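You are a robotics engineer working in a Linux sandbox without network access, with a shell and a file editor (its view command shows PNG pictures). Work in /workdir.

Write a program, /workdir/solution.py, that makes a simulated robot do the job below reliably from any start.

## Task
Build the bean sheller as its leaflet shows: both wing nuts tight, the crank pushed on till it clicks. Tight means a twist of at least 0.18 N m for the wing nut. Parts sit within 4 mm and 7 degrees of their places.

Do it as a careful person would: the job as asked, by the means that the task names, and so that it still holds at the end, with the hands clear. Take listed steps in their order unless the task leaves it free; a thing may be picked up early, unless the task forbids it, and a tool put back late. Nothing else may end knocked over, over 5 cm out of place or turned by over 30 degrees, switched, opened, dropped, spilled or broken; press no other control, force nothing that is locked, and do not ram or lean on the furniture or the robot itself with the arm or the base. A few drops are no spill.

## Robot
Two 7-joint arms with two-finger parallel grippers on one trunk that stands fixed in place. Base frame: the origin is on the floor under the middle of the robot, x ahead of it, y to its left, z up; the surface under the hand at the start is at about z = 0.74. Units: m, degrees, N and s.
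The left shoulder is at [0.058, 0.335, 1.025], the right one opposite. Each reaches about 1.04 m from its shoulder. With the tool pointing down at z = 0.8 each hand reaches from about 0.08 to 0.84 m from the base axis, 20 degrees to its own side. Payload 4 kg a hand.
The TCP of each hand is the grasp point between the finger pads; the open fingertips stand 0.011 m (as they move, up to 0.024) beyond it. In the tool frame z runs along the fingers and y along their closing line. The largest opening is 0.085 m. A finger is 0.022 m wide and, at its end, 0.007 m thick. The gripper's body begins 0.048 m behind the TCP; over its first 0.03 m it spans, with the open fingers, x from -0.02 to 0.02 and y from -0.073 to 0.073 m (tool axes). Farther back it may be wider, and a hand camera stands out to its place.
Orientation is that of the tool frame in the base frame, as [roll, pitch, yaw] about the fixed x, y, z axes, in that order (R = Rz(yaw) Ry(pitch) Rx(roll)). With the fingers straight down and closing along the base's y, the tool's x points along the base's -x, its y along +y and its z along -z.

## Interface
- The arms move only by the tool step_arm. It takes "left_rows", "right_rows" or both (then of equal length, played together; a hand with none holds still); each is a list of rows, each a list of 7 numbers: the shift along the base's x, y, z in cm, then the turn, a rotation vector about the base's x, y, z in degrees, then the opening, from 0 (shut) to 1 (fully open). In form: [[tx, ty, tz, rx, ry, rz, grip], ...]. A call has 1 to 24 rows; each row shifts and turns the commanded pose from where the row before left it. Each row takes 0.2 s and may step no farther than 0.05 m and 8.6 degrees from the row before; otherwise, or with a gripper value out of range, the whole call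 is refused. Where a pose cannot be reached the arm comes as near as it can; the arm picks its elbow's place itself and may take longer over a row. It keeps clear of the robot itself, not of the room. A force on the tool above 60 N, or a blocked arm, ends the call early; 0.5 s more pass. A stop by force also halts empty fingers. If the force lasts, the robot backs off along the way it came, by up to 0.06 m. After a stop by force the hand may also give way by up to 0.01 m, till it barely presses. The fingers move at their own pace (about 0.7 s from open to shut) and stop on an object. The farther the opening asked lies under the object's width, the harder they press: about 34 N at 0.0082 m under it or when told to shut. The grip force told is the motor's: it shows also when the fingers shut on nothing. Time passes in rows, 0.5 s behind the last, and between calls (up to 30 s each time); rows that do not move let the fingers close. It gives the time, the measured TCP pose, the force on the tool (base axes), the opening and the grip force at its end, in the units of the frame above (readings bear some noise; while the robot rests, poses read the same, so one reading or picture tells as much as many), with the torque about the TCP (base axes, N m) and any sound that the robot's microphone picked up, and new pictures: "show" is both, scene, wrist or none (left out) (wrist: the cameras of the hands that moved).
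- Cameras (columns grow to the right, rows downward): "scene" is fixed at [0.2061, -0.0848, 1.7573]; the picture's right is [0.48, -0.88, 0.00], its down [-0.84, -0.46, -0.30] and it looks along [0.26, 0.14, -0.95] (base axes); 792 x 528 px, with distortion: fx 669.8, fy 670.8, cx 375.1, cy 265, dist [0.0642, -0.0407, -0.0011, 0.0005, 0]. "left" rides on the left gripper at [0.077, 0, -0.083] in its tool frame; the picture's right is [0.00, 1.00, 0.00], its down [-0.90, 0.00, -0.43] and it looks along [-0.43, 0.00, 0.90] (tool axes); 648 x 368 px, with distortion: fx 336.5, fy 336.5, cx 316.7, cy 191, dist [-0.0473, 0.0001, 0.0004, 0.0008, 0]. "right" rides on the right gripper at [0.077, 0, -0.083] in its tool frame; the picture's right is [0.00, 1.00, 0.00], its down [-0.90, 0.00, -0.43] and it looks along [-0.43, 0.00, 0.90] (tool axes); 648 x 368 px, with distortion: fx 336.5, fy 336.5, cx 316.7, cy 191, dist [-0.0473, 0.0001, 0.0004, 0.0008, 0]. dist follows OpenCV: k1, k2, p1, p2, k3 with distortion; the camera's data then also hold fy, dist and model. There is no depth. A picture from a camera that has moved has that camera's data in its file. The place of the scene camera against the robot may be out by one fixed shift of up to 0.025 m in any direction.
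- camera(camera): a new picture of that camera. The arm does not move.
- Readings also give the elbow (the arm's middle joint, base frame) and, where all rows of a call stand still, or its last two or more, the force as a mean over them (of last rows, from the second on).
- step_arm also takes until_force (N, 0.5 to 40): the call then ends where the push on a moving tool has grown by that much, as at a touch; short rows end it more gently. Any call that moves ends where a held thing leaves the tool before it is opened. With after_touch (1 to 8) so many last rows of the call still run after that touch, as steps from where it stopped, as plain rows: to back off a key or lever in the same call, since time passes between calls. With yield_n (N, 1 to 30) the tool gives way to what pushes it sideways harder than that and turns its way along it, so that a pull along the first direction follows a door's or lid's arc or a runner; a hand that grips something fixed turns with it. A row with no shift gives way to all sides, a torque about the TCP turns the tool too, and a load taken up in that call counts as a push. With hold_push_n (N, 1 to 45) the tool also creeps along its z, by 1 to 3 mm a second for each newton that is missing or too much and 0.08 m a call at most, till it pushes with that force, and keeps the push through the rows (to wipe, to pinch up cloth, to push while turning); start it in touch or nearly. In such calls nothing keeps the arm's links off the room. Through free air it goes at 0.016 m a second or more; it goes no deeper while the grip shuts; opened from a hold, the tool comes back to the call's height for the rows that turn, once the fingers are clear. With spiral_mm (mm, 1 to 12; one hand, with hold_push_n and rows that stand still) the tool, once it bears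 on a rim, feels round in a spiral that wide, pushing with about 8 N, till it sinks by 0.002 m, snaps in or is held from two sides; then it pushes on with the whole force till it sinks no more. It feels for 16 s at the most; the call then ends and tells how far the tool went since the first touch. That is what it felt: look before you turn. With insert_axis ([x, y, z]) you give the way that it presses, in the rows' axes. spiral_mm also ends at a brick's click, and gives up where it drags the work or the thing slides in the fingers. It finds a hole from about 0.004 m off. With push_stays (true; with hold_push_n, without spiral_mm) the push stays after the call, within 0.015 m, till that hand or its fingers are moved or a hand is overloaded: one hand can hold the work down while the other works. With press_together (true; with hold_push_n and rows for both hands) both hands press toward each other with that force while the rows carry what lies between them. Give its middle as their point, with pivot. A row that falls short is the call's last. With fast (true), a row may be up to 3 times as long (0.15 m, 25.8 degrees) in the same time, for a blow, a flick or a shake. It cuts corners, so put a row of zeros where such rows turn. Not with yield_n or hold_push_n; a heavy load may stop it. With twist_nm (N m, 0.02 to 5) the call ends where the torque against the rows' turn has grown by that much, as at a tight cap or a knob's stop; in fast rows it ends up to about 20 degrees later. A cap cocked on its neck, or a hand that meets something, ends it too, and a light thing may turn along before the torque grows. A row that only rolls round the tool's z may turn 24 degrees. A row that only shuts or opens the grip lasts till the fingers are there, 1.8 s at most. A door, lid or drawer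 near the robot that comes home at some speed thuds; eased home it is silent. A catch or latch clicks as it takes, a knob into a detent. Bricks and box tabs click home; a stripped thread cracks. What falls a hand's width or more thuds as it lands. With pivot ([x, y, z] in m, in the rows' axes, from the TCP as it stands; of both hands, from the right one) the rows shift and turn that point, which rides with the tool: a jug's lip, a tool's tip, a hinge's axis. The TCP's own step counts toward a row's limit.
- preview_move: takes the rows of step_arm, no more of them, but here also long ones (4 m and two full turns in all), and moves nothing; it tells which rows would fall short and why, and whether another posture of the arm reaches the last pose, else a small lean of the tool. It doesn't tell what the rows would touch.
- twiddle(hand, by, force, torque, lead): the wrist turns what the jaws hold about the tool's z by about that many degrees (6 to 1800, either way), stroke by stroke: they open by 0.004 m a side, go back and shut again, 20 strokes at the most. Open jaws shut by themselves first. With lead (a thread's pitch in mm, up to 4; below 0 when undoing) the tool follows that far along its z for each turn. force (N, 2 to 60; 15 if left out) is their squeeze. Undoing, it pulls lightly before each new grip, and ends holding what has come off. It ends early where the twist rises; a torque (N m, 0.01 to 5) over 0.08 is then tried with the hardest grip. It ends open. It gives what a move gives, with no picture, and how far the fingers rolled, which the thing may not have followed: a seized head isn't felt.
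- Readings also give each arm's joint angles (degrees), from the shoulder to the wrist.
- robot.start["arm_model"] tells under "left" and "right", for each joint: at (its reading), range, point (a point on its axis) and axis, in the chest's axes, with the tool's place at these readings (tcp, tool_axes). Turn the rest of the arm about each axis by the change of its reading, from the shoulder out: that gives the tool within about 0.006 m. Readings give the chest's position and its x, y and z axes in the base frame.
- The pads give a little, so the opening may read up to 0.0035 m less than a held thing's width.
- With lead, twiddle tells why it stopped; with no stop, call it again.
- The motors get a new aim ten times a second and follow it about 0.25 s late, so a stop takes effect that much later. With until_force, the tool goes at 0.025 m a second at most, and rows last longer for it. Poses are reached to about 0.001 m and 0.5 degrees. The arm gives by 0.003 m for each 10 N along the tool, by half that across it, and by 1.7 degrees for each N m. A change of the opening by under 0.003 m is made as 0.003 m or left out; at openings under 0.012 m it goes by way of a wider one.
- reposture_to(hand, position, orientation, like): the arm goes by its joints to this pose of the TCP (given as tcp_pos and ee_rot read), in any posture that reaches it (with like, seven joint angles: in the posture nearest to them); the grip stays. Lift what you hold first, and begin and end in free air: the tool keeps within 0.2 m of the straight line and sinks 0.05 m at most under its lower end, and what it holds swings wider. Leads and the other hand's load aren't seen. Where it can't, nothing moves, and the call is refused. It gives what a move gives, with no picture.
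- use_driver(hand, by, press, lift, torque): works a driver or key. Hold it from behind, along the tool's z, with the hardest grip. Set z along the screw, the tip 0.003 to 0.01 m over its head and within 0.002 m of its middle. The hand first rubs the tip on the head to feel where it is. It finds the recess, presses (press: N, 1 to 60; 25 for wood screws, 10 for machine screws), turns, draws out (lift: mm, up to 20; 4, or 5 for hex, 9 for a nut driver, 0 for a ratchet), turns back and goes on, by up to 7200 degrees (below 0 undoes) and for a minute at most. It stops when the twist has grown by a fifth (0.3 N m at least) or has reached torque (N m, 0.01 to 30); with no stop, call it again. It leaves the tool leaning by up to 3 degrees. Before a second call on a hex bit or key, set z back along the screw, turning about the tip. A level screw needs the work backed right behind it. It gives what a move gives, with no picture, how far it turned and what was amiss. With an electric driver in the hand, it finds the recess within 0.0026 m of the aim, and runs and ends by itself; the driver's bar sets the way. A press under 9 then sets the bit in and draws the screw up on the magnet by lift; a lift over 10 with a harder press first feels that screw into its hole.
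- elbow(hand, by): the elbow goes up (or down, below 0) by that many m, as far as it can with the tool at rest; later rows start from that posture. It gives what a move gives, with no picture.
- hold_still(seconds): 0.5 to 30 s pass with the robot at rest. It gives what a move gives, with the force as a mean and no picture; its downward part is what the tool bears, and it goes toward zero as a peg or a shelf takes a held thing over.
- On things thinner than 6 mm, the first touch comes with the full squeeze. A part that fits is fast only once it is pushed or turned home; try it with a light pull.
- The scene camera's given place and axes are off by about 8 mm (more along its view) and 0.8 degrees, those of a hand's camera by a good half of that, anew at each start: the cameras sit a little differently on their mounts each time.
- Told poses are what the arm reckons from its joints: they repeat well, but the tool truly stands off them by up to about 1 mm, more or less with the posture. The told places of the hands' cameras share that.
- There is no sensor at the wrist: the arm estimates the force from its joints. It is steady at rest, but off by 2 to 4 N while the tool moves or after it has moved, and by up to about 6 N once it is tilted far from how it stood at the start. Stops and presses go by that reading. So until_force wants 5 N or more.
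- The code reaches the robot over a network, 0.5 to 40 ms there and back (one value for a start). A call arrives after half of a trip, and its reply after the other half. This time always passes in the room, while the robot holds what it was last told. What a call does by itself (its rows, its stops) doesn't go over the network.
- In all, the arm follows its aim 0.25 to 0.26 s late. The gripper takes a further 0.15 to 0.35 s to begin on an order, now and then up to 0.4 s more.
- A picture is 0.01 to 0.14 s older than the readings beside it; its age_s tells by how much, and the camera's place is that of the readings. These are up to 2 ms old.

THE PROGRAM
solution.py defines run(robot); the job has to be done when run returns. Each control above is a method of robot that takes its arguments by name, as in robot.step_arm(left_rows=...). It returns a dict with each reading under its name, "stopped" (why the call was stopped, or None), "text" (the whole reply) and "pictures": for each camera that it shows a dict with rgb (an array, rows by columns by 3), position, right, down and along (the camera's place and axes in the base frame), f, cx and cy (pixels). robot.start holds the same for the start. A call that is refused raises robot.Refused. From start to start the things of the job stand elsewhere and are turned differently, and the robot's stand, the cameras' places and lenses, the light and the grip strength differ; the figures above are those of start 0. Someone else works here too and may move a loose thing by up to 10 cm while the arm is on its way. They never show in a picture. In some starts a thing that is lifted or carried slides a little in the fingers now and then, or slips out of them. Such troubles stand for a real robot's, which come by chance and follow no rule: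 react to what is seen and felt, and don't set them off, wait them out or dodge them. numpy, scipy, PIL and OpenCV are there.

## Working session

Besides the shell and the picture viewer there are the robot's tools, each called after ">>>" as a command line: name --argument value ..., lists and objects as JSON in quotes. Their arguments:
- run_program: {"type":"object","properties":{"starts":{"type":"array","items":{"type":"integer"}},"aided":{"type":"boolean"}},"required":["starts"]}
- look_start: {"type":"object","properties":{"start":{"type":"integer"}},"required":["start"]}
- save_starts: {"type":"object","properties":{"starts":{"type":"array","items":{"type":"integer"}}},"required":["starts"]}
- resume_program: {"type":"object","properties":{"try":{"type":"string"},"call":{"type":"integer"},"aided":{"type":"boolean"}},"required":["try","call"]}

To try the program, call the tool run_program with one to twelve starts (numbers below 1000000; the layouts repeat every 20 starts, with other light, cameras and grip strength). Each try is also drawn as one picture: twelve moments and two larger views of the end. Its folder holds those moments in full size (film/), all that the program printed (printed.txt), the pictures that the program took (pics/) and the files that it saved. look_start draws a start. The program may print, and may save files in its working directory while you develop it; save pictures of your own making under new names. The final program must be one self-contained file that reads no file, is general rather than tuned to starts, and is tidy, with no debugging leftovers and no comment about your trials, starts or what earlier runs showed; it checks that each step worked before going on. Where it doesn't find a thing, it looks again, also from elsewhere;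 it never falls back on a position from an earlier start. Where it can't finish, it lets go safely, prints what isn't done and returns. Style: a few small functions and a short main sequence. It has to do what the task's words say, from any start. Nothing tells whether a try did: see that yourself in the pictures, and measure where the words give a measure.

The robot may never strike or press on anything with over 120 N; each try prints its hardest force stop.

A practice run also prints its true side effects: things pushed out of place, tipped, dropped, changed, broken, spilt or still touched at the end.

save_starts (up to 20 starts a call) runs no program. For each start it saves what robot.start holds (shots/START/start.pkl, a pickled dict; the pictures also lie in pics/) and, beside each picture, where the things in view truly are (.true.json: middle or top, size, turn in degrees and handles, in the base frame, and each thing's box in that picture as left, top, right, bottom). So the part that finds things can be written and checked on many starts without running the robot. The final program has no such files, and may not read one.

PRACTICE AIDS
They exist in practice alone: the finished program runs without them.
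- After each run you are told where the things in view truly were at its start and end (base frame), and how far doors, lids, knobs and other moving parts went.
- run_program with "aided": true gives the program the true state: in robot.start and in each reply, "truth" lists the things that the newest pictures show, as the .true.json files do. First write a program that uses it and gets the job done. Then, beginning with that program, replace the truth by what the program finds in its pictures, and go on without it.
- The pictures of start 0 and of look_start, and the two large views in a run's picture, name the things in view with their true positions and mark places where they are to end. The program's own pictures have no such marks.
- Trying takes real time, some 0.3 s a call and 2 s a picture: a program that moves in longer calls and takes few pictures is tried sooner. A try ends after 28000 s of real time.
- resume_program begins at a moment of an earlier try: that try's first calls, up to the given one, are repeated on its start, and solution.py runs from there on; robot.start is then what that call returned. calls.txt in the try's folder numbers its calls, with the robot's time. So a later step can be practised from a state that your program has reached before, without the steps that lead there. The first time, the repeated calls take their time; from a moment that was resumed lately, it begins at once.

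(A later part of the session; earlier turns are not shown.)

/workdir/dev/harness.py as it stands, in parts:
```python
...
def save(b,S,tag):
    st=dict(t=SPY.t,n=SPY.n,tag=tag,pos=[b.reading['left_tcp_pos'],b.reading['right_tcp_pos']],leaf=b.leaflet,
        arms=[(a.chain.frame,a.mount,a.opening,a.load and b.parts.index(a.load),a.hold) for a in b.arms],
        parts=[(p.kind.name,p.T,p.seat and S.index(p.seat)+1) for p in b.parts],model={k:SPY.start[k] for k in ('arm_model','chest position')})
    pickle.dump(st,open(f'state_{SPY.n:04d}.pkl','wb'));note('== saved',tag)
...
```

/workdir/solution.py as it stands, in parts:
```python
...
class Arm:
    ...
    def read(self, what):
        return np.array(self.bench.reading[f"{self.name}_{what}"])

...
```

View /tmp/a.png

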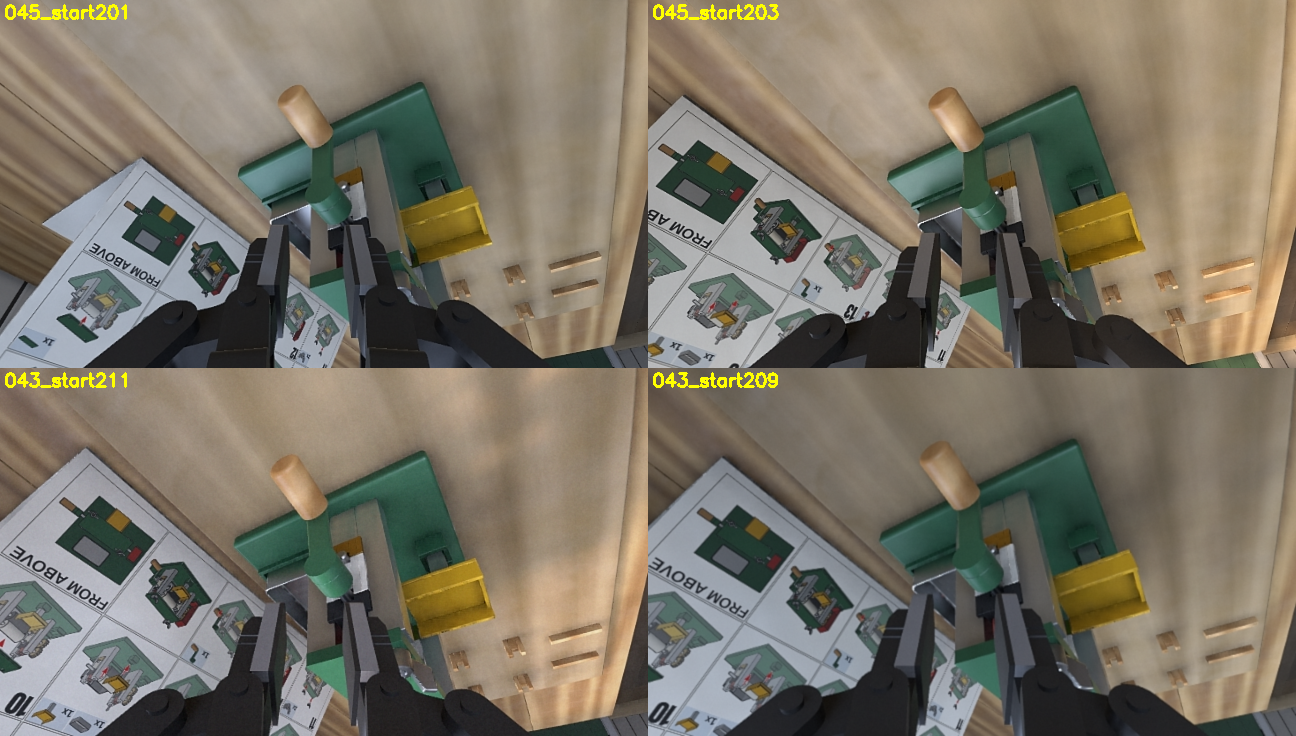

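>>> run_program --starts '[204,205,207,208,210,212,217]'

```text
start 204: the program ran to its end; ended at 2559 s after 637 calls; force stops 0; side effects: none; picture: runs/046_start204/film.png
truly, at the start (base frame, m): side frame middle [0.573, 0.13, 0.811], turned -90.0 degrees; brass bearing middle [0.643, -0.396, 0.754], turned -119.0 degrees; white bearing middle [0.594, -0.18, 0.767], turned -40.0 degrees; black bearing middle [0.588, -0.365, 0.764], turned -90.0 degrees; red buffer middle [0.596, -0.409, 0.76], turned -104.0 degrees; side frame middle [0.573, 0.19, 0.811], turned -90.0 degrees; brass bearing middle [0.646, -0.318, 0.748], turned 22.0 degrees; white bearing middle [0.543, -0.232, 0.767], turned -56.0 degrees; black bearing middle [0.544, -0.385, 0.764], turned 96.0 degrees; red buffer middle [0.591, -0.259, 0.76], turned -165.0 degrees; black roller middle [0.477, 0.247, 0.772], turned 0.0 degrees; white roller middle [0.407, 0.236, 0.772], turned 0.0 degrees; feed chute middle [0.643, 0.335, 0.774], turned -147.0 degrees; gear guard middle [0.652, 0.225, 0.795], turned -27.0 degrees; top plate middle [0.333, 0.235, 0.765], turned -90.0 degrees; pod pan middle [0.344, -0.099, 0.765], turned 26.0 degrees
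truly, at the end (base frame, m): side frame middle [0.503, -0.123, 0.825], turned 90.0 degrees; brass bearing middle [0.503, 0.003, 0.814], turned -90.0 degrees; white bearing middle [0.503, -0.123, 0.837], turned -90.0 degrees; black bearing middle [0.588, -0.365, 0.764], turned -90.0 degrees; red buffer middle [0.596, -0.409, 0.76], turned -104.0 degrees; side frame middle [0.502, 0.003, 0.825], turned -90.0 degrees; brass bearing middle [0.502, -0.123, 0.814], turned -90.0 degrees; white bearing middle [0.503, 0.004, 0.837], turned 90.0 degrees; black bearing middle [0.544, -0.385, 0.764], turned 96.0 degrees; red buffer middle [0.591, -0.259, 0.76], turned -165.0 degrees; black roller middle [0.503, -0.05, 0.822], turned 0.0 degrees; white roller middle [0.407, 0.236, 0.772], turned 0.0 degrees; feed chute middle [0.643, 0.335, 0.774], turned -147.0 degrees; gear guard middle [0.652, 0.225, 0.795], turned -27.0 degrees; top plate middle [0.333, 0.235, 0.765], turned -90.0 degrees; pod pan middle [0.344, -0.099, 0.765], turned 26.0 degrees
Stopped, because the white roller cannot be found. Not done: white roller, black bearing, black bearing, red buffer, red buffer, pod pan, feed chute, top plate, wing nut, wing nut, gear guard, crank.

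start 205: the program ran to its end; ended at 2737 s after 1172 calls; force stops 0; side effects: none; picture: runs/046_start205/film.png
truly, at the start (base frame, m): side frame middle [0.573, 0.18, 0.811], turned -90.0 degrees; brass bearing middle [0.655, -0.341, 0.748], turned 157.0 degrees; white bearing middle [0.648, -0.252, 0.752], turned 43.0 degrees; black bearing middle [0.597, -0.334, 0.764], turned 144.0 degrees; red buffer middle [0.552, -0.159, 0.76], turned 107.0 degrees; side frame middle [0.573, 0.24, 0.811], turned -90.0 degrees; brass bearing middle [0.588, -0.269, 0.76], turned 96.0 degrees; white bearing middle [0.526, -0.255, 0.767], turned -90.0 degrees; black bearing middle [0.526, -0.315, 0.764], turned -90.0 degrees; red buffer middle [0.526, -0.375, 0.76], turned -90.0 degrees; black roller middle [0.477, 0.297, 0.772], turned 0.0 degrees; white roller middle [0.407, 0.286, 0.772], turned 0.0 degrees; feed chute middle [0.668, 0.355, 0.774], turned 133.0 degrees; gear guard middle [0.558, 0.346, 0.807], turned -15.0 degrees; top plate middle [0.333, 0.285, 0.765], turned -90.0 degrees; pod pan middle [0.341, -0.023, 0.765], turned 171.0 degrees
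truly, at the end (base frame, m): side frame middle [0.505, -0.073, 0.825], turned 90.0 degrees; brass bearing middle [0.504, -0.074, 0.814], turned 90.0 degrees; white bearing middle [0.504, -0.074, 0.837], turned 90.0 degrees; black bearing middle [0.504, -0.074, 0.865], turned -90.0 degrees; side frame middle [0.504, 0.052, 0.825], turned -90.0 degrees; brass bearing middle [0.503, 0.051, 0.814], turned 90.0 degrees; white bearing middle [0.504, 0.051, 0.837], turned 90.0 degrees; black bearing middle [0.504, 0.051, 0.865], turned -90.0 degrees; red buffer middle [0.504, 0.051, 0.876], turned 92.0 degrees; black roller middle [0.504, -0.001, 0.822], turned 0.0 degrees; white roller middle [0.504, -0.01, 0.853], turned 0.0 degrees; feed chute middle [0.456, -0.011, 0.8], turned -90.0 degrees; gear guard middle [0.503, 0.09, 0.821], turned -90.0 degrees; top plate middle [0.505, -0.011, 0.888], turned 90.0 degrees; pod pan middle [0.571, -0.012, 0.779], turned -90.0 degrees; wing nut middle [0.484, -0.073, 0.902], turned 151.0 degrees
The bean sheller is built: both wing nuts are tight and the crank has clicked on.

start 207: the program ran to its end; ended at 3012 s after 1215 calls; force stops 0; side effects: none; picture: runs/046_start207/film.png
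truly, at the start (base frame, m): side frame middle [0.573, 0.13, 0.811], turned -90.0 degrees; brass bearing middle [0.638, -0.298, 0.756], turned -127.0 degrees; white bearing middle [0.561, -0.261, 0.767], turned -114.0 degrees; black bearing middle [0.626, -0.375, 0.764], turned 150.0 degrees; red buffer middle [0.686, -0.347, 0.748], turned 127.0 degrees; side frame middle [0.573, 0.19, 0.811], turned -90.0 degrees; brass bearing middle [0.551, -0.203, 0.76], turned 126.0 degrees; white bearing middle [0.687, -0.42, 0.755], turned -46.0 degrees; black bearing middle [0.526, -0.365, 0.764], turned -90.0 degrees; red buffer middle [0.52, -0.412, 0.76], turned -100.0 degrees; black roller middle [0.477, 0.247, 0.772], turned 0.0 degrees; white roller middle [0.407, 0.236, 0.772], turned 0.0 degrees; feed chute middle [0.576, 0.335, 0.786], turned -90.0 degrees; gear guard middle [0.649, 0.262, 0.795], turned 13.0 degrees; top plate middle [0.333, 0.235, 0.765], turned -90.0 degrees; pod pan middle [0.301, -0.009, 0.765], turned -90.0 degrees
truly, at the end (base frame, m): side frame middle [0.504, -0.123, 0.825], turned 90.0 degrees; white bearing middle [0.505, 0.001, 0.837], turned 89.0 degrees; red buffer middle [0.506, 0.002, 0.876], turned -50.0 degrees; side frame middle [0.505, 0.002, 0.825], turned -90.0 degrees; brass bearing middle [0.505, 0.002, 0.814], turned -90.0 degrees; white bearing middle [0.504, -0.124, 0.837], turned -91.0 degrees; black bearing middle [0.505, 0.002, 0.865], turned 89.0 degrees; black roller middle [0.505, -0.051, 0.822], turned 0.0 degrees; white roller middle [0.505, -0.059, 0.853], turned -1.0 degrees; feed chute middle [0.456, -0.061, 0.8], turned -90.0 degrees; gear guard middle [0.504, 0.04, 0.821], turned -90.0 degrees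; top plate middle [0.503, -0.062, 0.888], turned 90.0 degrees; pod pan middle [0.571, -0.062, 0.779], turned 90.0 degrees; wing nut middle [0.484, -0.123, 0.902], turned -33.0 degrees; wing nut middle [0.524, 0.001, 0.902], turned 50.0 degrees; sheller crank middle [0.503, -0.176, 0.828], turned 172.0 degrees
The bean sheller is built: both wing nuts are tight and the crank has clicked on.

start 208: the program ran to its end; ended at 3149 s after 1338 calls; force stops 0; side effects: none; picture: runs/046_start208/film.png
truly, at the start (base frame, m): side frame middle [0.573, 0.08, 0.811], turned -90.0 degrees; brass bearing middle [0.544, -0.253, 0.76], turned 6.0 degrees; white bearing middle [0.657, -0.338, 0.755], turned -59.0 degrees; black bearing middle [0.588, -0.415, 0.764], turned -90.0 degrees; red buffer middle [0.623, -0.478, 0.76], turned 127.0 degrees; side frame middle [0.573, 0.14, 0.811], turned -90.0 degrees; brass bearing middle [0.555, -0.36, 0.76], turned -115.0 degrees; white bearing middle [0.663, -0.421, 0.754], turned 56.0 degrees; black bearing middle [0.602, -0.274, 0.764], turned -61.0 degrees; red buffer middle [0.526, -0.475, 0.76], turned -90.0 degrees; black roller middle [0.477, 0.197, 0.772], turned 0.0 degrees; white roller middle [0.407, 0.186, 0.772], turned 0.0 degrees; feed chute middle [0.645, 0.24, 0.774], turned -150.0 degrees; gear guard middle [0.561, 0.18, 0.807], turned 81.0 degrees; top plate middle [0.333, 0.185, 0.765], turned -90.0 degrees; pod pan middle [0.346, -0.191, 0.765], turned -17.0 degrees
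truly, at the end (base frame, m): side frame middle [0.505, -0.174, 0.825], turned -90.0 degrees; brass bearing middle [0.504, -0.174, 0.814], turned 91.0 degrees; black bearing middle [0.505, -0.049, 0.865], turned -90.0 degrees; red buffer middle [0.505, -0.174, 0.875], turned -110.0 degrees; side frame middle [0.505, -0.048, 0.825], turned -90.0 degrees; white bearing middle [0.505, -0.174, 0.837], turned -90.0 degrees; black bearing middle [0.505, -0.175, 0.865], turned -90.0 degrees; red buffer middle [0.505, -0.049, 0.875], turned -35.0 degrees; black roller middle [0.504, -0.098, 0.822], turned 0.0 degrees; white roller middle [0.505, -0.11, 0.853], turned 0.0 degrees; feed chute middle [0.456, -0.111, 0.8], turned -90.0 degrees; gear guard middle [0.505, -0.01, 0.821], turned -90.0 degrees; top plate middle [0.504, -0.111, 0.888], turned 90.0 degrees; pod pan middle [0.571, -0.111, 0.779], turned -90.0 degrees; wing nut middle [0.484, -0.173, 0.902], turned -45.0 degrees; wing nut middle [0.524, -0.049, 0.902], turned -46.0 degrees
The wing nut needs another try: it found no way there; nothing moved.
The wing nut needs another try: it found no way there; nothing moved.
The wing nut needs another try: the wing nut is not between the fingers as planned.
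The crank needs another try: the crank is not between the fingers as planned.
The bean sheller is built: both wing nuts are tight and the crank has clicked on.

start 210: the program ran to its end; ended at 2935 s after 1218 calls; force stops 0; side effects: none; picture: runs/046_start210/film.png
truly, at the start (base frame, m): side frame middle [0.623, 0.23, 0.811], turned -90.0 degrees; brass bearing middle [0.73, -0.204, 0.748], turned 31.0 degrees; white bearing middle [0.665, -0.194, 0.767], turned 107.0 degrees; black bearing middle [0.716, -0.249, 0.752], turned 89.0 degrees; red buffer middle [0.571, -0.32, 0.76], turned -158.0 degrees; side frame middle [0.623, 0.29, 0.811], turned -90.0 degrees; brass bearing middle [0.616, -0.158, 0.76], turned -58.0 degrees; white bearing middle [0.606, -0.076, 0.767], turned 110.0 degrees; black bearing middle [0.635, -0.262, 0.764], turned -115.0 degrees; red buffer middle [0.69, -0.307, 0.748], turned 91.0 degrees; black roller middle [0.527, 0.347, 0.772], turned 0.0 degrees; white roller middle [0.457, 0.336, 0.772], turned 0.0 degrees; feed chute middle [0.617, 0.361, 0.786], turned 42.0 degrees; gear guard middle [0.723, 0.394, 0.795], turned -26.0 degrees; top plate middle [0.383, 0.335, 0.765], turned -90.0 degrees; pod pan middle [0.387, 0.182, 0.765], turned -70.0 degrees
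truly, at the end (base frame, m): side frame middle [0.555, -0.023, 0.825], turned 90.0 degrees; brass bearing middle [0.554, 0.102, 0.814], turned -90.0 degrees; white bearing middle [0.554, 0.101, 0.837], turned -90.0 degrees; black bearing middle [0.555, 0.101, 0.865], turned 90.0 degrees; red buffer middle [0.555, 0.101, 0.875], turned 75.0 degrees; side frame middle [0.555, 0.102, 0.825], turned 90.0 degrees; brass bearing middle [0.556, -0.023, 0.814], turned -90.0 degrees; white bearing middle [0.555, -0.024, 0.837], turned 90.0 degrees; black roller middle [0.555, 0.05, 0.822], turned 1.0 degrees; feed chute middle [0.505, 0.039, 0.8], turned -90.0 degrees; gear guard middle [0.553, 0.14, 0.821], turned -90.0 degrees; top plate middle [0.554, 0.039, 0.888], turned 90.0 degrees; pod pan middle [0.621, 0.038, 0.779], turned -90.0 degrees; wing nut middle [0.534, -0.023, 0.902], turned 138.0 degrees; wing nut middle [0.574, 0.101, 0.902], turned 127.0 degrees; sheller crank middle [0.554, -0.076, 0.828], turned -180.0 degrees
The bean sheller is built: both wing nuts are tight and the crank has clicked on.

start 212: the program ran to its end; ended at 3326 s after 1306 calls; force stops 0; side effects: none; picture: runs/046_start212/film.png
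truly, at the start (base frame, m): side frame middle [0.573, 0.28, 0.811], turned -90.0 degrees; brass bearing middle [0.554, -0.224, 0.76], turned 31.0 degrees; white bearing middle [0.648, -0.163, 0.755], turned 106.0 degrees; black bearing middle [0.544, -0.055, 0.764], turned 98.0 degrees; red buffer middle [0.641, -0.215, 0.748], turned -165.0 degrees; side frame middle [0.573, 0.34, 0.811], turned -90.0 degrees; brass bearing middle [0.599, -0.259, 0.76], turned 12.0 degrees; white bearing middle [0.518, -0.173, 0.767], turned -76.0 degrees; black bearing middle [0.57, -0.152, 0.764], turned 91.0 degrees; red buffer middle [0.596, -0.092, 0.76], turned -151.0 degrees; black roller middle [0.478, 0.397, 0.772], turned 0.0 degrees; white roller middle [0.408, 0.386, 0.772], turned 0.0 degrees; feed chute middle [0.65, 0.448, 0.774], turned -117.0 degrees; gear guard middle [0.73, 0.304, 0.756], turned 93.0 degrees; top plate middle [0.333, 0.385, 0.765], turned -90.0 degrees; pod pan middle [0.324, 0.144, 0.765], turned 83.0 degrees
truly, at the end (base frame, m): side frame middle [0.506, 0.026, 0.825], turned 90.0 degrees; brass bearing middle [0.506, 0.026, 0.814], turned -90.0 degrees; white bearing middle [0.506, 0.026, 0.837], turned 90.0 degrees; black bearing middle [0.506, 0.15, 0.865], turned -90.0 degrees; side frame middle [0.506, 0.151, 0.825], turned -90.0 degrees; brass bearing middle [0.506, 0.15, 0.814], turned 90.0 degrees; white bearing middle [0.506, 0.15, 0.837], turned 90.0 degrees; red buffer middle [0.506, 0.15, 0.875], turned -179.0 degrees; black roller middle [0.506, 0.099, 0.822], turned 0.0 degrees; white roller middle [0.506, 0.09, 0.853], turned 0.0 degrees; feed chute middle [0.457, 0.089, 0.8], turned -90.0 degrees; gear guard middle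 [0.505, 0.191, 0.821], turned -90.0 degrees; top plate middle [0.504, 0.089, 0.888], turned 90.0 degrees; pod pan middle [0.572, 0.088, 0.779], turned 90.0 degrees; wing nut middle [0.525, 0.151, 0.902], turned -50.0 degrees; wing nut middle [0.485, 0.027, 0.902], turned 133.0 degrees
The wing nut needs another try: the wing nut is not between the fingers as planned.
The gear guard needs another try: there is no room to put the gear guard down.
The bean sheller is built: both wing nuts are tight and the crank has clicked on.

start 217: the program ran to its end; ended at 2920 s after 1187 calls; force stops 0; side effects: none; picture: runs/046_start217/film.png
truly, at the start (base frame, m): side frame middle [0.523, 0.23, 0.811], turned -90.0 degrees; brass bearing middle [0.49, -0.225, 0.76], turned 1.0 degrees; white bearing middle [0.484, -0.33, 0.767], turned 46.0 degrees; black bearing middle [0.547, -0.219, 0.764], turned 138.0 degrees; red buffer middle [0.55, -0.27, 0.76], turned -27.0 degrees; side frame middle [0.523, 0.29, 0.811], turned -90.0 degrees; brass bearing middle [0.599, -0.202, 0.748], turned -39.0 degrees; white bearing middle [0.481, -0.092, 0.767], turned 31.0 degrees; black bearing middle [0.631, -0.313, 0.752], turned -144.0 degrees; red buffer middle [0.474, -0.279, 0.76], turned 105.0 degrees; black roller middle [0.427, 0.347, 0.772], turned 0.0 degrees; white roller middle [0.357, 0.336, 0.772], turned 0.0 degrees; feed chute middle [0.553, 0.41, 0.786], turned 88.0 degrees; gear guard middle [0.621, 0.329, 0.795], turned -12.0 degrees; top plate middle [0.283, 0.335, 0.765], turned -90.0 degrees; pod pan middle [0.3, 0.113, 0.765], turned -49.0 degrees
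truly, at the end (base frame, m): side frame middle [0.454, 0.102, 0.825], turned -90.0 degrees; brass bearing middle [0.454, 0.102, 0.814], turned 90.0 degrees; white bearing middle [0.454, 0.101, 0.837], turned -90.0 degrees; black bearing middle [0.454, -0.023, 0.865], turned -89.0 degrees; red buffer middle [0.453, 0.102, 0.875], turned 146.0 degrees; side frame middle [0.454, -0.022, 0.825], turned 92.0 degrees; brass bearing middle [0.455, -0.022, 0.814], turned -88.0 degrees; white bearing middle [0.454, -0.023, 0.837], turned 91.0 degrees; black bearing middle [0.454, 0.101, 0.865], turned -90.0 degrees; red buffer middle [0.453, -0.022, 0.875], turned -39.0 degrees; black roller middle [0.454, 0.051, 0.822], turned 0.0 degrees; white roller middle [0.454, 0.041, 0.853], turned 0.0 degrees; feed chute middle [0.406, 0.039, 0.8], turned -90.0 degrees; gear guard middle [0.454, 0.14, 0.821], turned -90.0 degrees; top plate middle [0.454, 0.039, 0.888], turned -90.0 degrees; pod pan middle [0.521, 0.039, 0.779], turned -90.0 degrees
The black bearing needs another try: the black bearing has left the fingers.
The bean sheller is built: both wing nuts are tight and the crank has clicked on.
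```

```bash
cd /workdir; cmp solution.py dev/final_v6.py && echo same; python -c "import ast;ast.parse(open('solution.py').read());print('ok')"; wc -l solution.py; for s in 205 208 212 217; do echo "== $s"; ls runs/046_start$s; ls runs/046_start$s/film | tail -4; ls runs/046_start$s/pics | grep png | tail -4; tail -5 runs/046_start$s/printed.txt; done
```

```text
same
ok
2085 solution.py
== 205
calls.txt
film
film.png
pics
printed.txt
solution.py
08_1701s.png
09_2106s.png
10_2460s.png
11_2737s.png
975_right.png
978_right.png
987_right.png
991_right.png
The bean sheller is built: both wing nuts are tight and the crank has clicked on.
== 208
calls.txt
film
film.png
pics
printed.txt
solution.py
08_1916s.png
09_2387s.png
10_2793s.png
11_3149s.png
982_right.png
984_right.png
986_right.png
990_right.png
The wing nut needs another try: it found no way there; nothing moved.
The wing nut needs another try: it found no way there; nothing moved.
The wing nut needs another try: the wing nut is not between the fingers as planned.
The crank needs another try: the crank is not between the fingers as planned.
The bean sheller is built: both wing nuts are tight and the crank has clicked on.
== 212
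calls.txt
film
film.png
pics
printed.txt
solution.py
08_2006s.png
09_2351s.png
10_2922s.png
11_3326s.png
979_right.png
990_right.png
992_right.png
995_right.png
The wing nut needs another try: the wing nut is not between the fingers as planned.
The gear guard needs another try: there is no room to put the gear guard down.
The bean sheller is built: both wing nuts are tight and the crank has clicked on.
== 217
calls.txt
film
film.png
pics
printed.txt
solution.py
08_1748s.png
09_2174s.png
10_2546s.png
11_2920s.png
976_right.png
980_right.png
989_right.png
993_right.png
The black bearing needs another try: the black bearing has left the fingers.
The bean sheller is built: both wing nuts are tight and the crank has clicked on.
```

View /workdir/runs/046_start205/film.png

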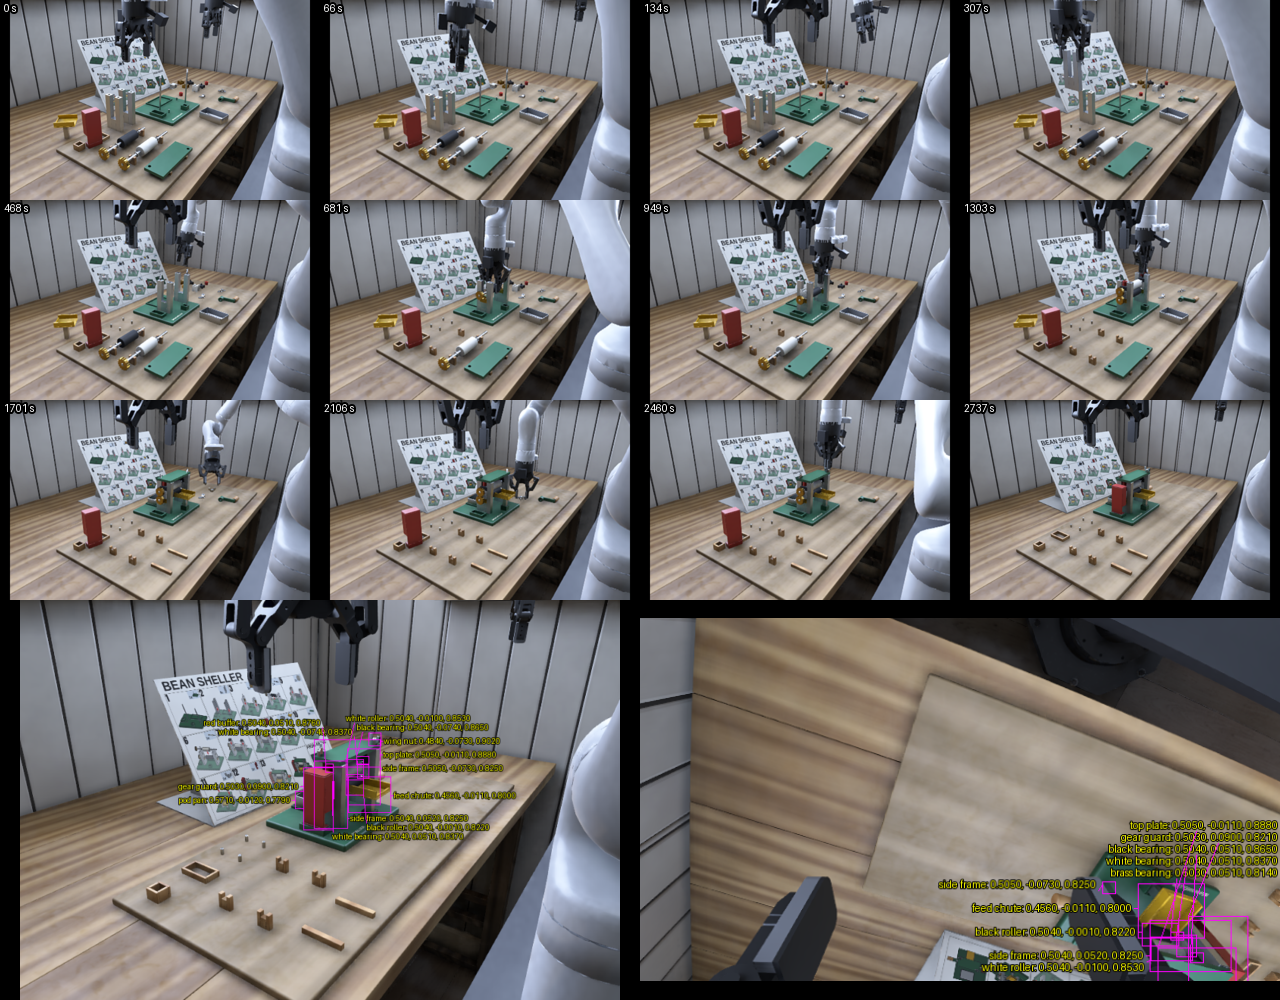

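View /workdir/runs/046_start208/film.png

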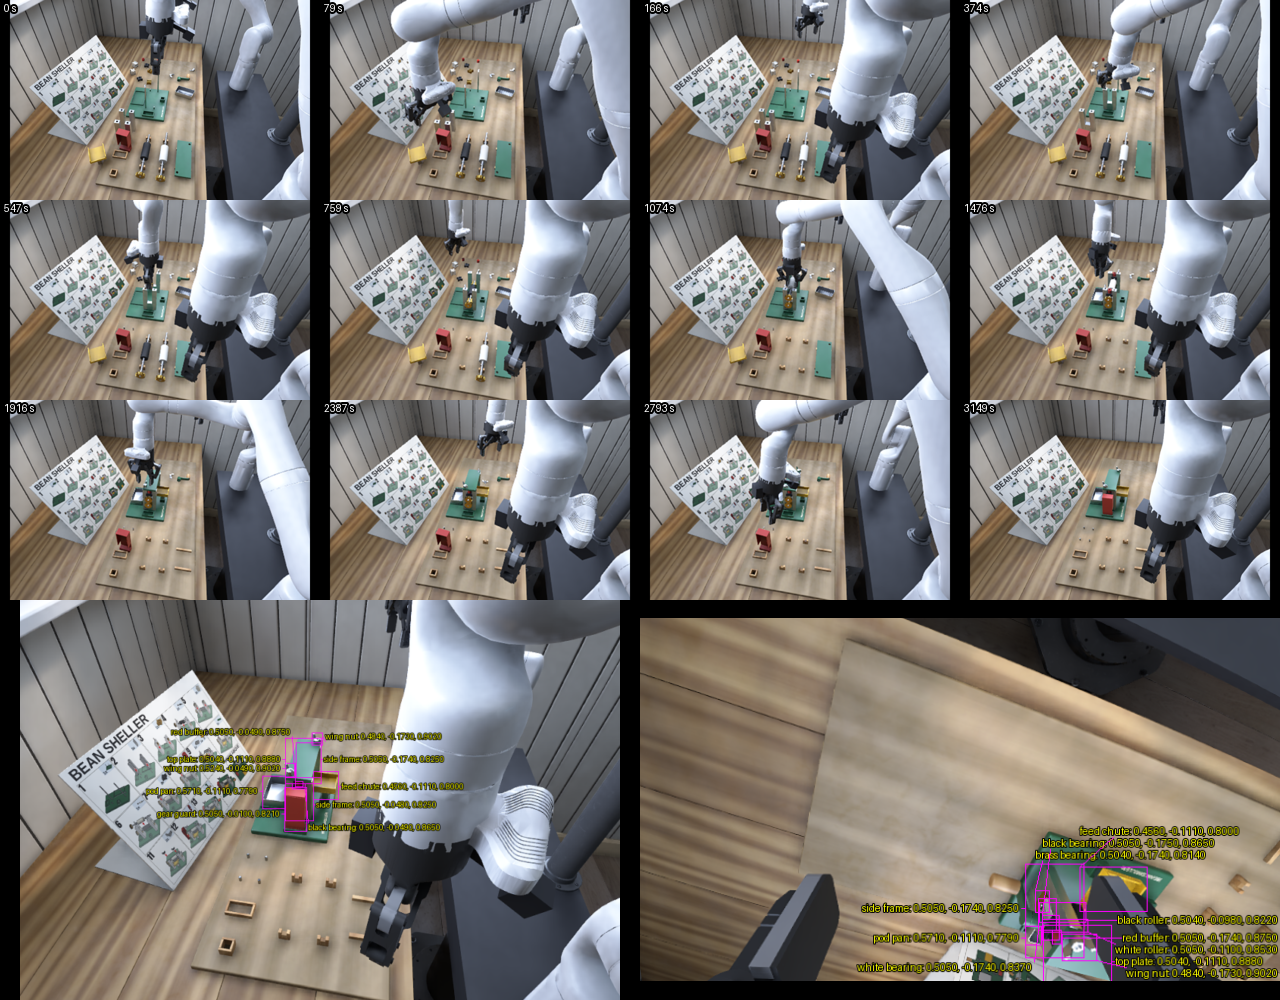

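View /workdir/runs/046_start212/film.png

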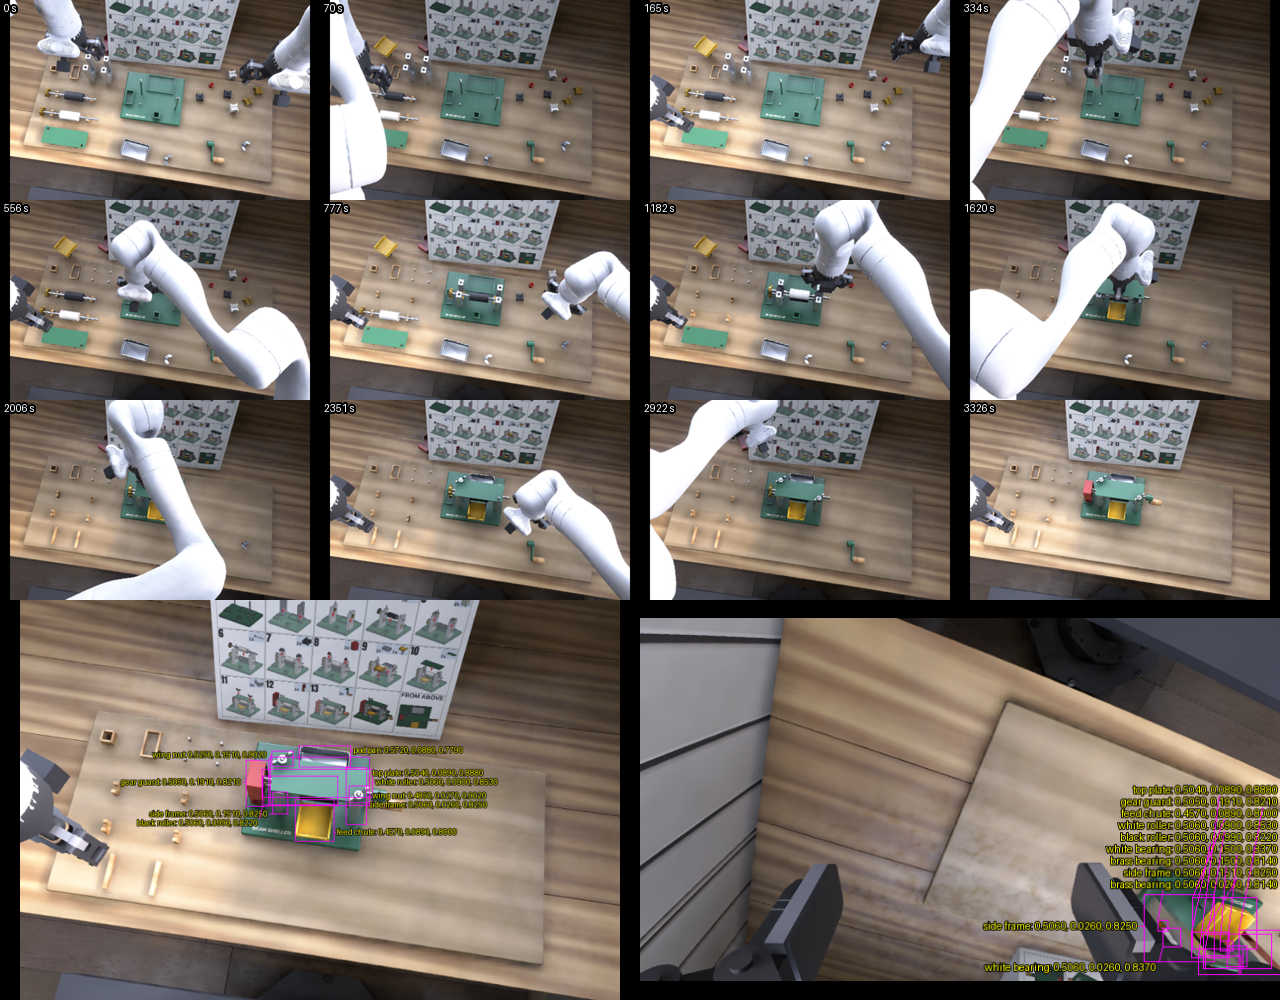

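View /workdir/runs/046_start217/film.png

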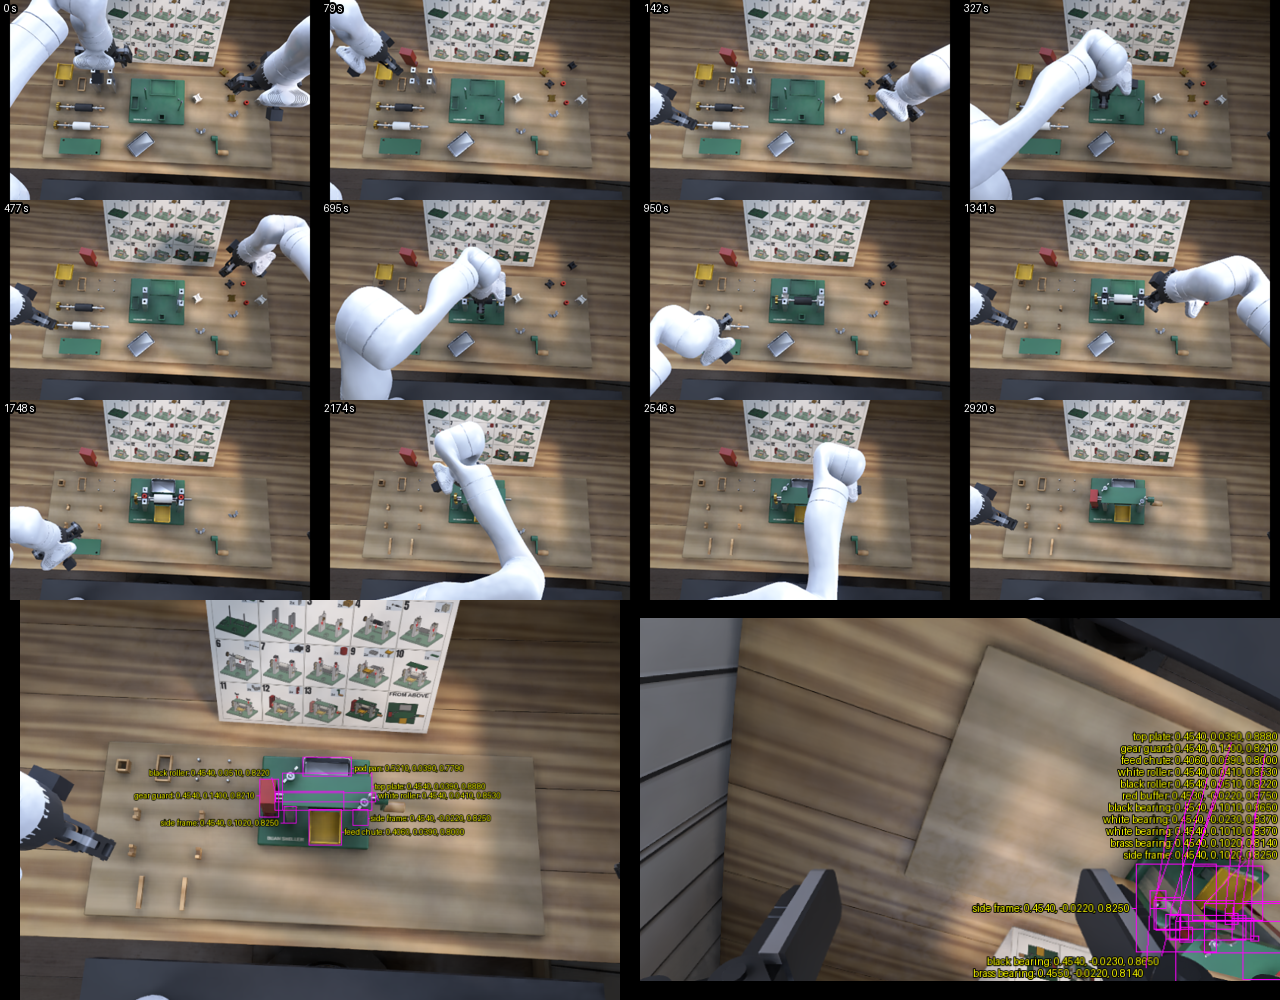

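```bash
cd /workdir; for s in 205 207 208 210 212 217; do echo "== $s"; grep -n -i -E "click|twiddle" runs/046_start$s/calls.txt | cut -c1-230 | tail -6; done; python - <<'E'
import glob,os,re
from PIL import Image
rows=[]
for s in (205,208,212,217):
    fs=sorted(glob.glob(f'runs/046_start{s}/pics/*.png'),key=lambda f:int(os.path.basename(f).split('_')[0]))
    print(s,[os.path.basename(f) for f in fs[-4:]])
    rows.append(fs[-2:])
W,H=648,368
im=Image.new('RGB',(2*W,4*H))
for i,r in enumerate(rows):
    for j,f in enumerate(r):
        im.paste(Image.open(f).convert('RGB').resize((W,H)),(j*W,i*H))
im.save('dev/last046.png')
E
```

```text
== 205
== 207
== 208
== 210
== 212
== 217
205 ['1184_right.png', '1194_right.png', '1217_right.png', '1227_right.png']
208 ['1354_right.png', '1362_right.png', '1385_right.png', '1392_right.png']
212 ['1324_right.png', '1332_right.png', '1355_right.png', '1363_right.png']
217 ['1201_right.png', '1210_right.png', '1234_right.png', '1242_right.png']
```

View /workdir/dev/last046.png

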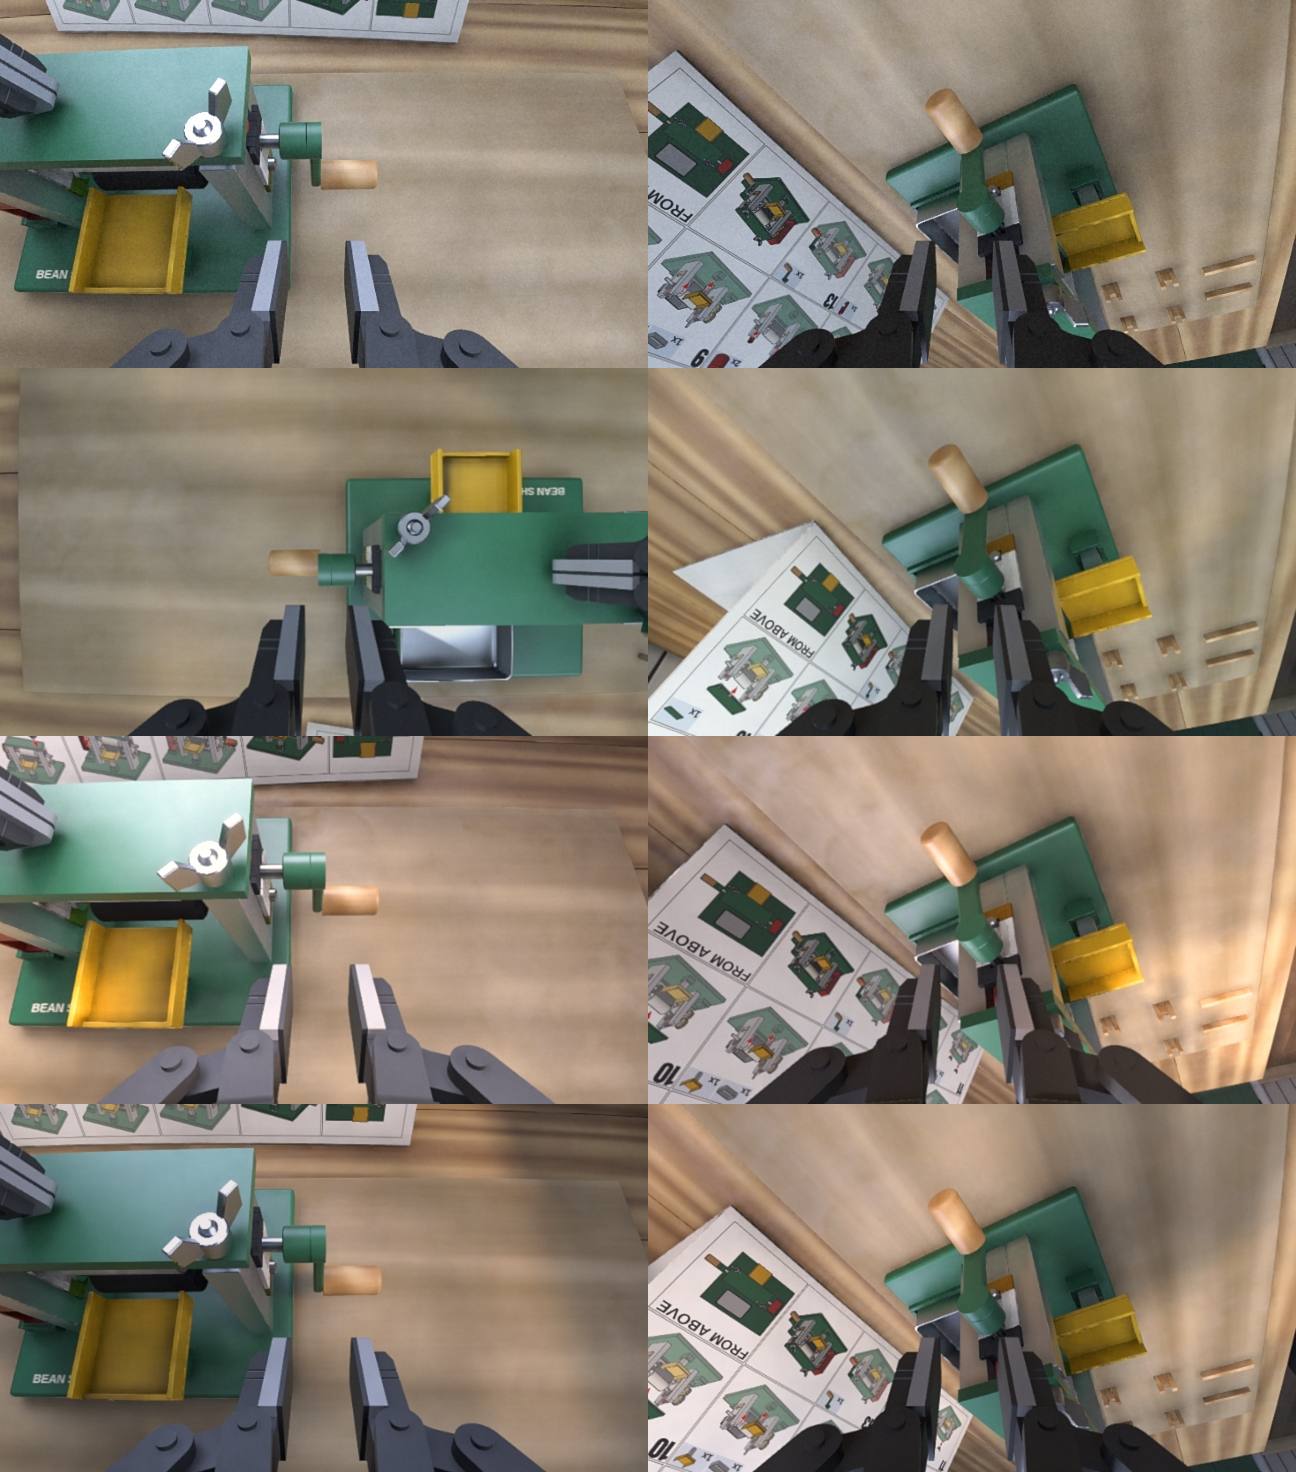

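```bash
cd /workdir; grep -n -i -E "click|TIGHT|twist_nm|torque=" solution.py | cut -c1-190 | head -30; python - <<'E'
import glob,os
from PIL import Image
fs=sorted(glob.glob('runs/046_start205/pics/*.png'),key=lambda f:int(os.path.basename(f).split('_')[0]))[-26:-2]
W,H=324,184
im=Image.new('RGB',(4*W,6*H))
for i,f in enumerate(fs):
    im.paste(Image.open(f).convert('RGB').resize((W,H)),((i%4)*W,(i//4)*H))
im.save('dev/last205.png')
E
cmp solution.py runs/046_start205/solution.py && echo same_as_run
```

```text
954:        self.snags, self.clicked = [], False
1009:            self.clicked |= bool(re.search("heard.*(snap|click)", reading["text"]))
1147:        """Exits from a tight spot: as far as the hand can rise to each side while it turns upright."""
1620:    """A move, with no end chosen yet, that takes one of the parts or a neighbour out of a tight corner; or None."""
1666:PITCH, TIGHT = 1, 0.42
1836:    """Pushes the crank along its shaft, harder step by step, until it clicks; then draws the roller back to its place."""
1838:        if arm.clicked:
1842:    raise Snag("the crank does not click")
1877:    arm.clicked = False
1945:def comes_tight(arm):
1948:    while len(twists) < 5 or (len(twists) < 16 and np.mean(twists[-4:]) > TIGHT / 3):
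1951:        if len(twists) > 1 and min(twists[-2:]) > TIGHT:
1957:    """Turns the nut down its stud until it is tight, by strokes of up to half a turn that keep the wrist off the ends of its range."""
1965:        while turned < stroke - 5 and arm.roll(stroke - turned, 10, PITCH * (stroke - turned) / 360, twist_nm=TIGHT):
1966:            tight, turned = comes_tight(arm), apart(tool, arm.tool)[1]
1967:            if tight:
1974:    raise Snag("the wing nut does not come tight")
1977:def tighten(bench, seat):
1978:    """Screws the nut tight and looks at it; tells whether it is down on the plate."""
1979:    nut, tight = seat.part, False
1985:        tight = True
1989:    return tight and seat.part and nut.T[2, 3] < PLATE_TOP + 3
2060:        if seat.part and (seat.kind is not NUT or tighten(bench, seat)):
2082:        print("The bean sheller is built: both wing nuts are tight and the crank has clicked on.")
same_as_run
```

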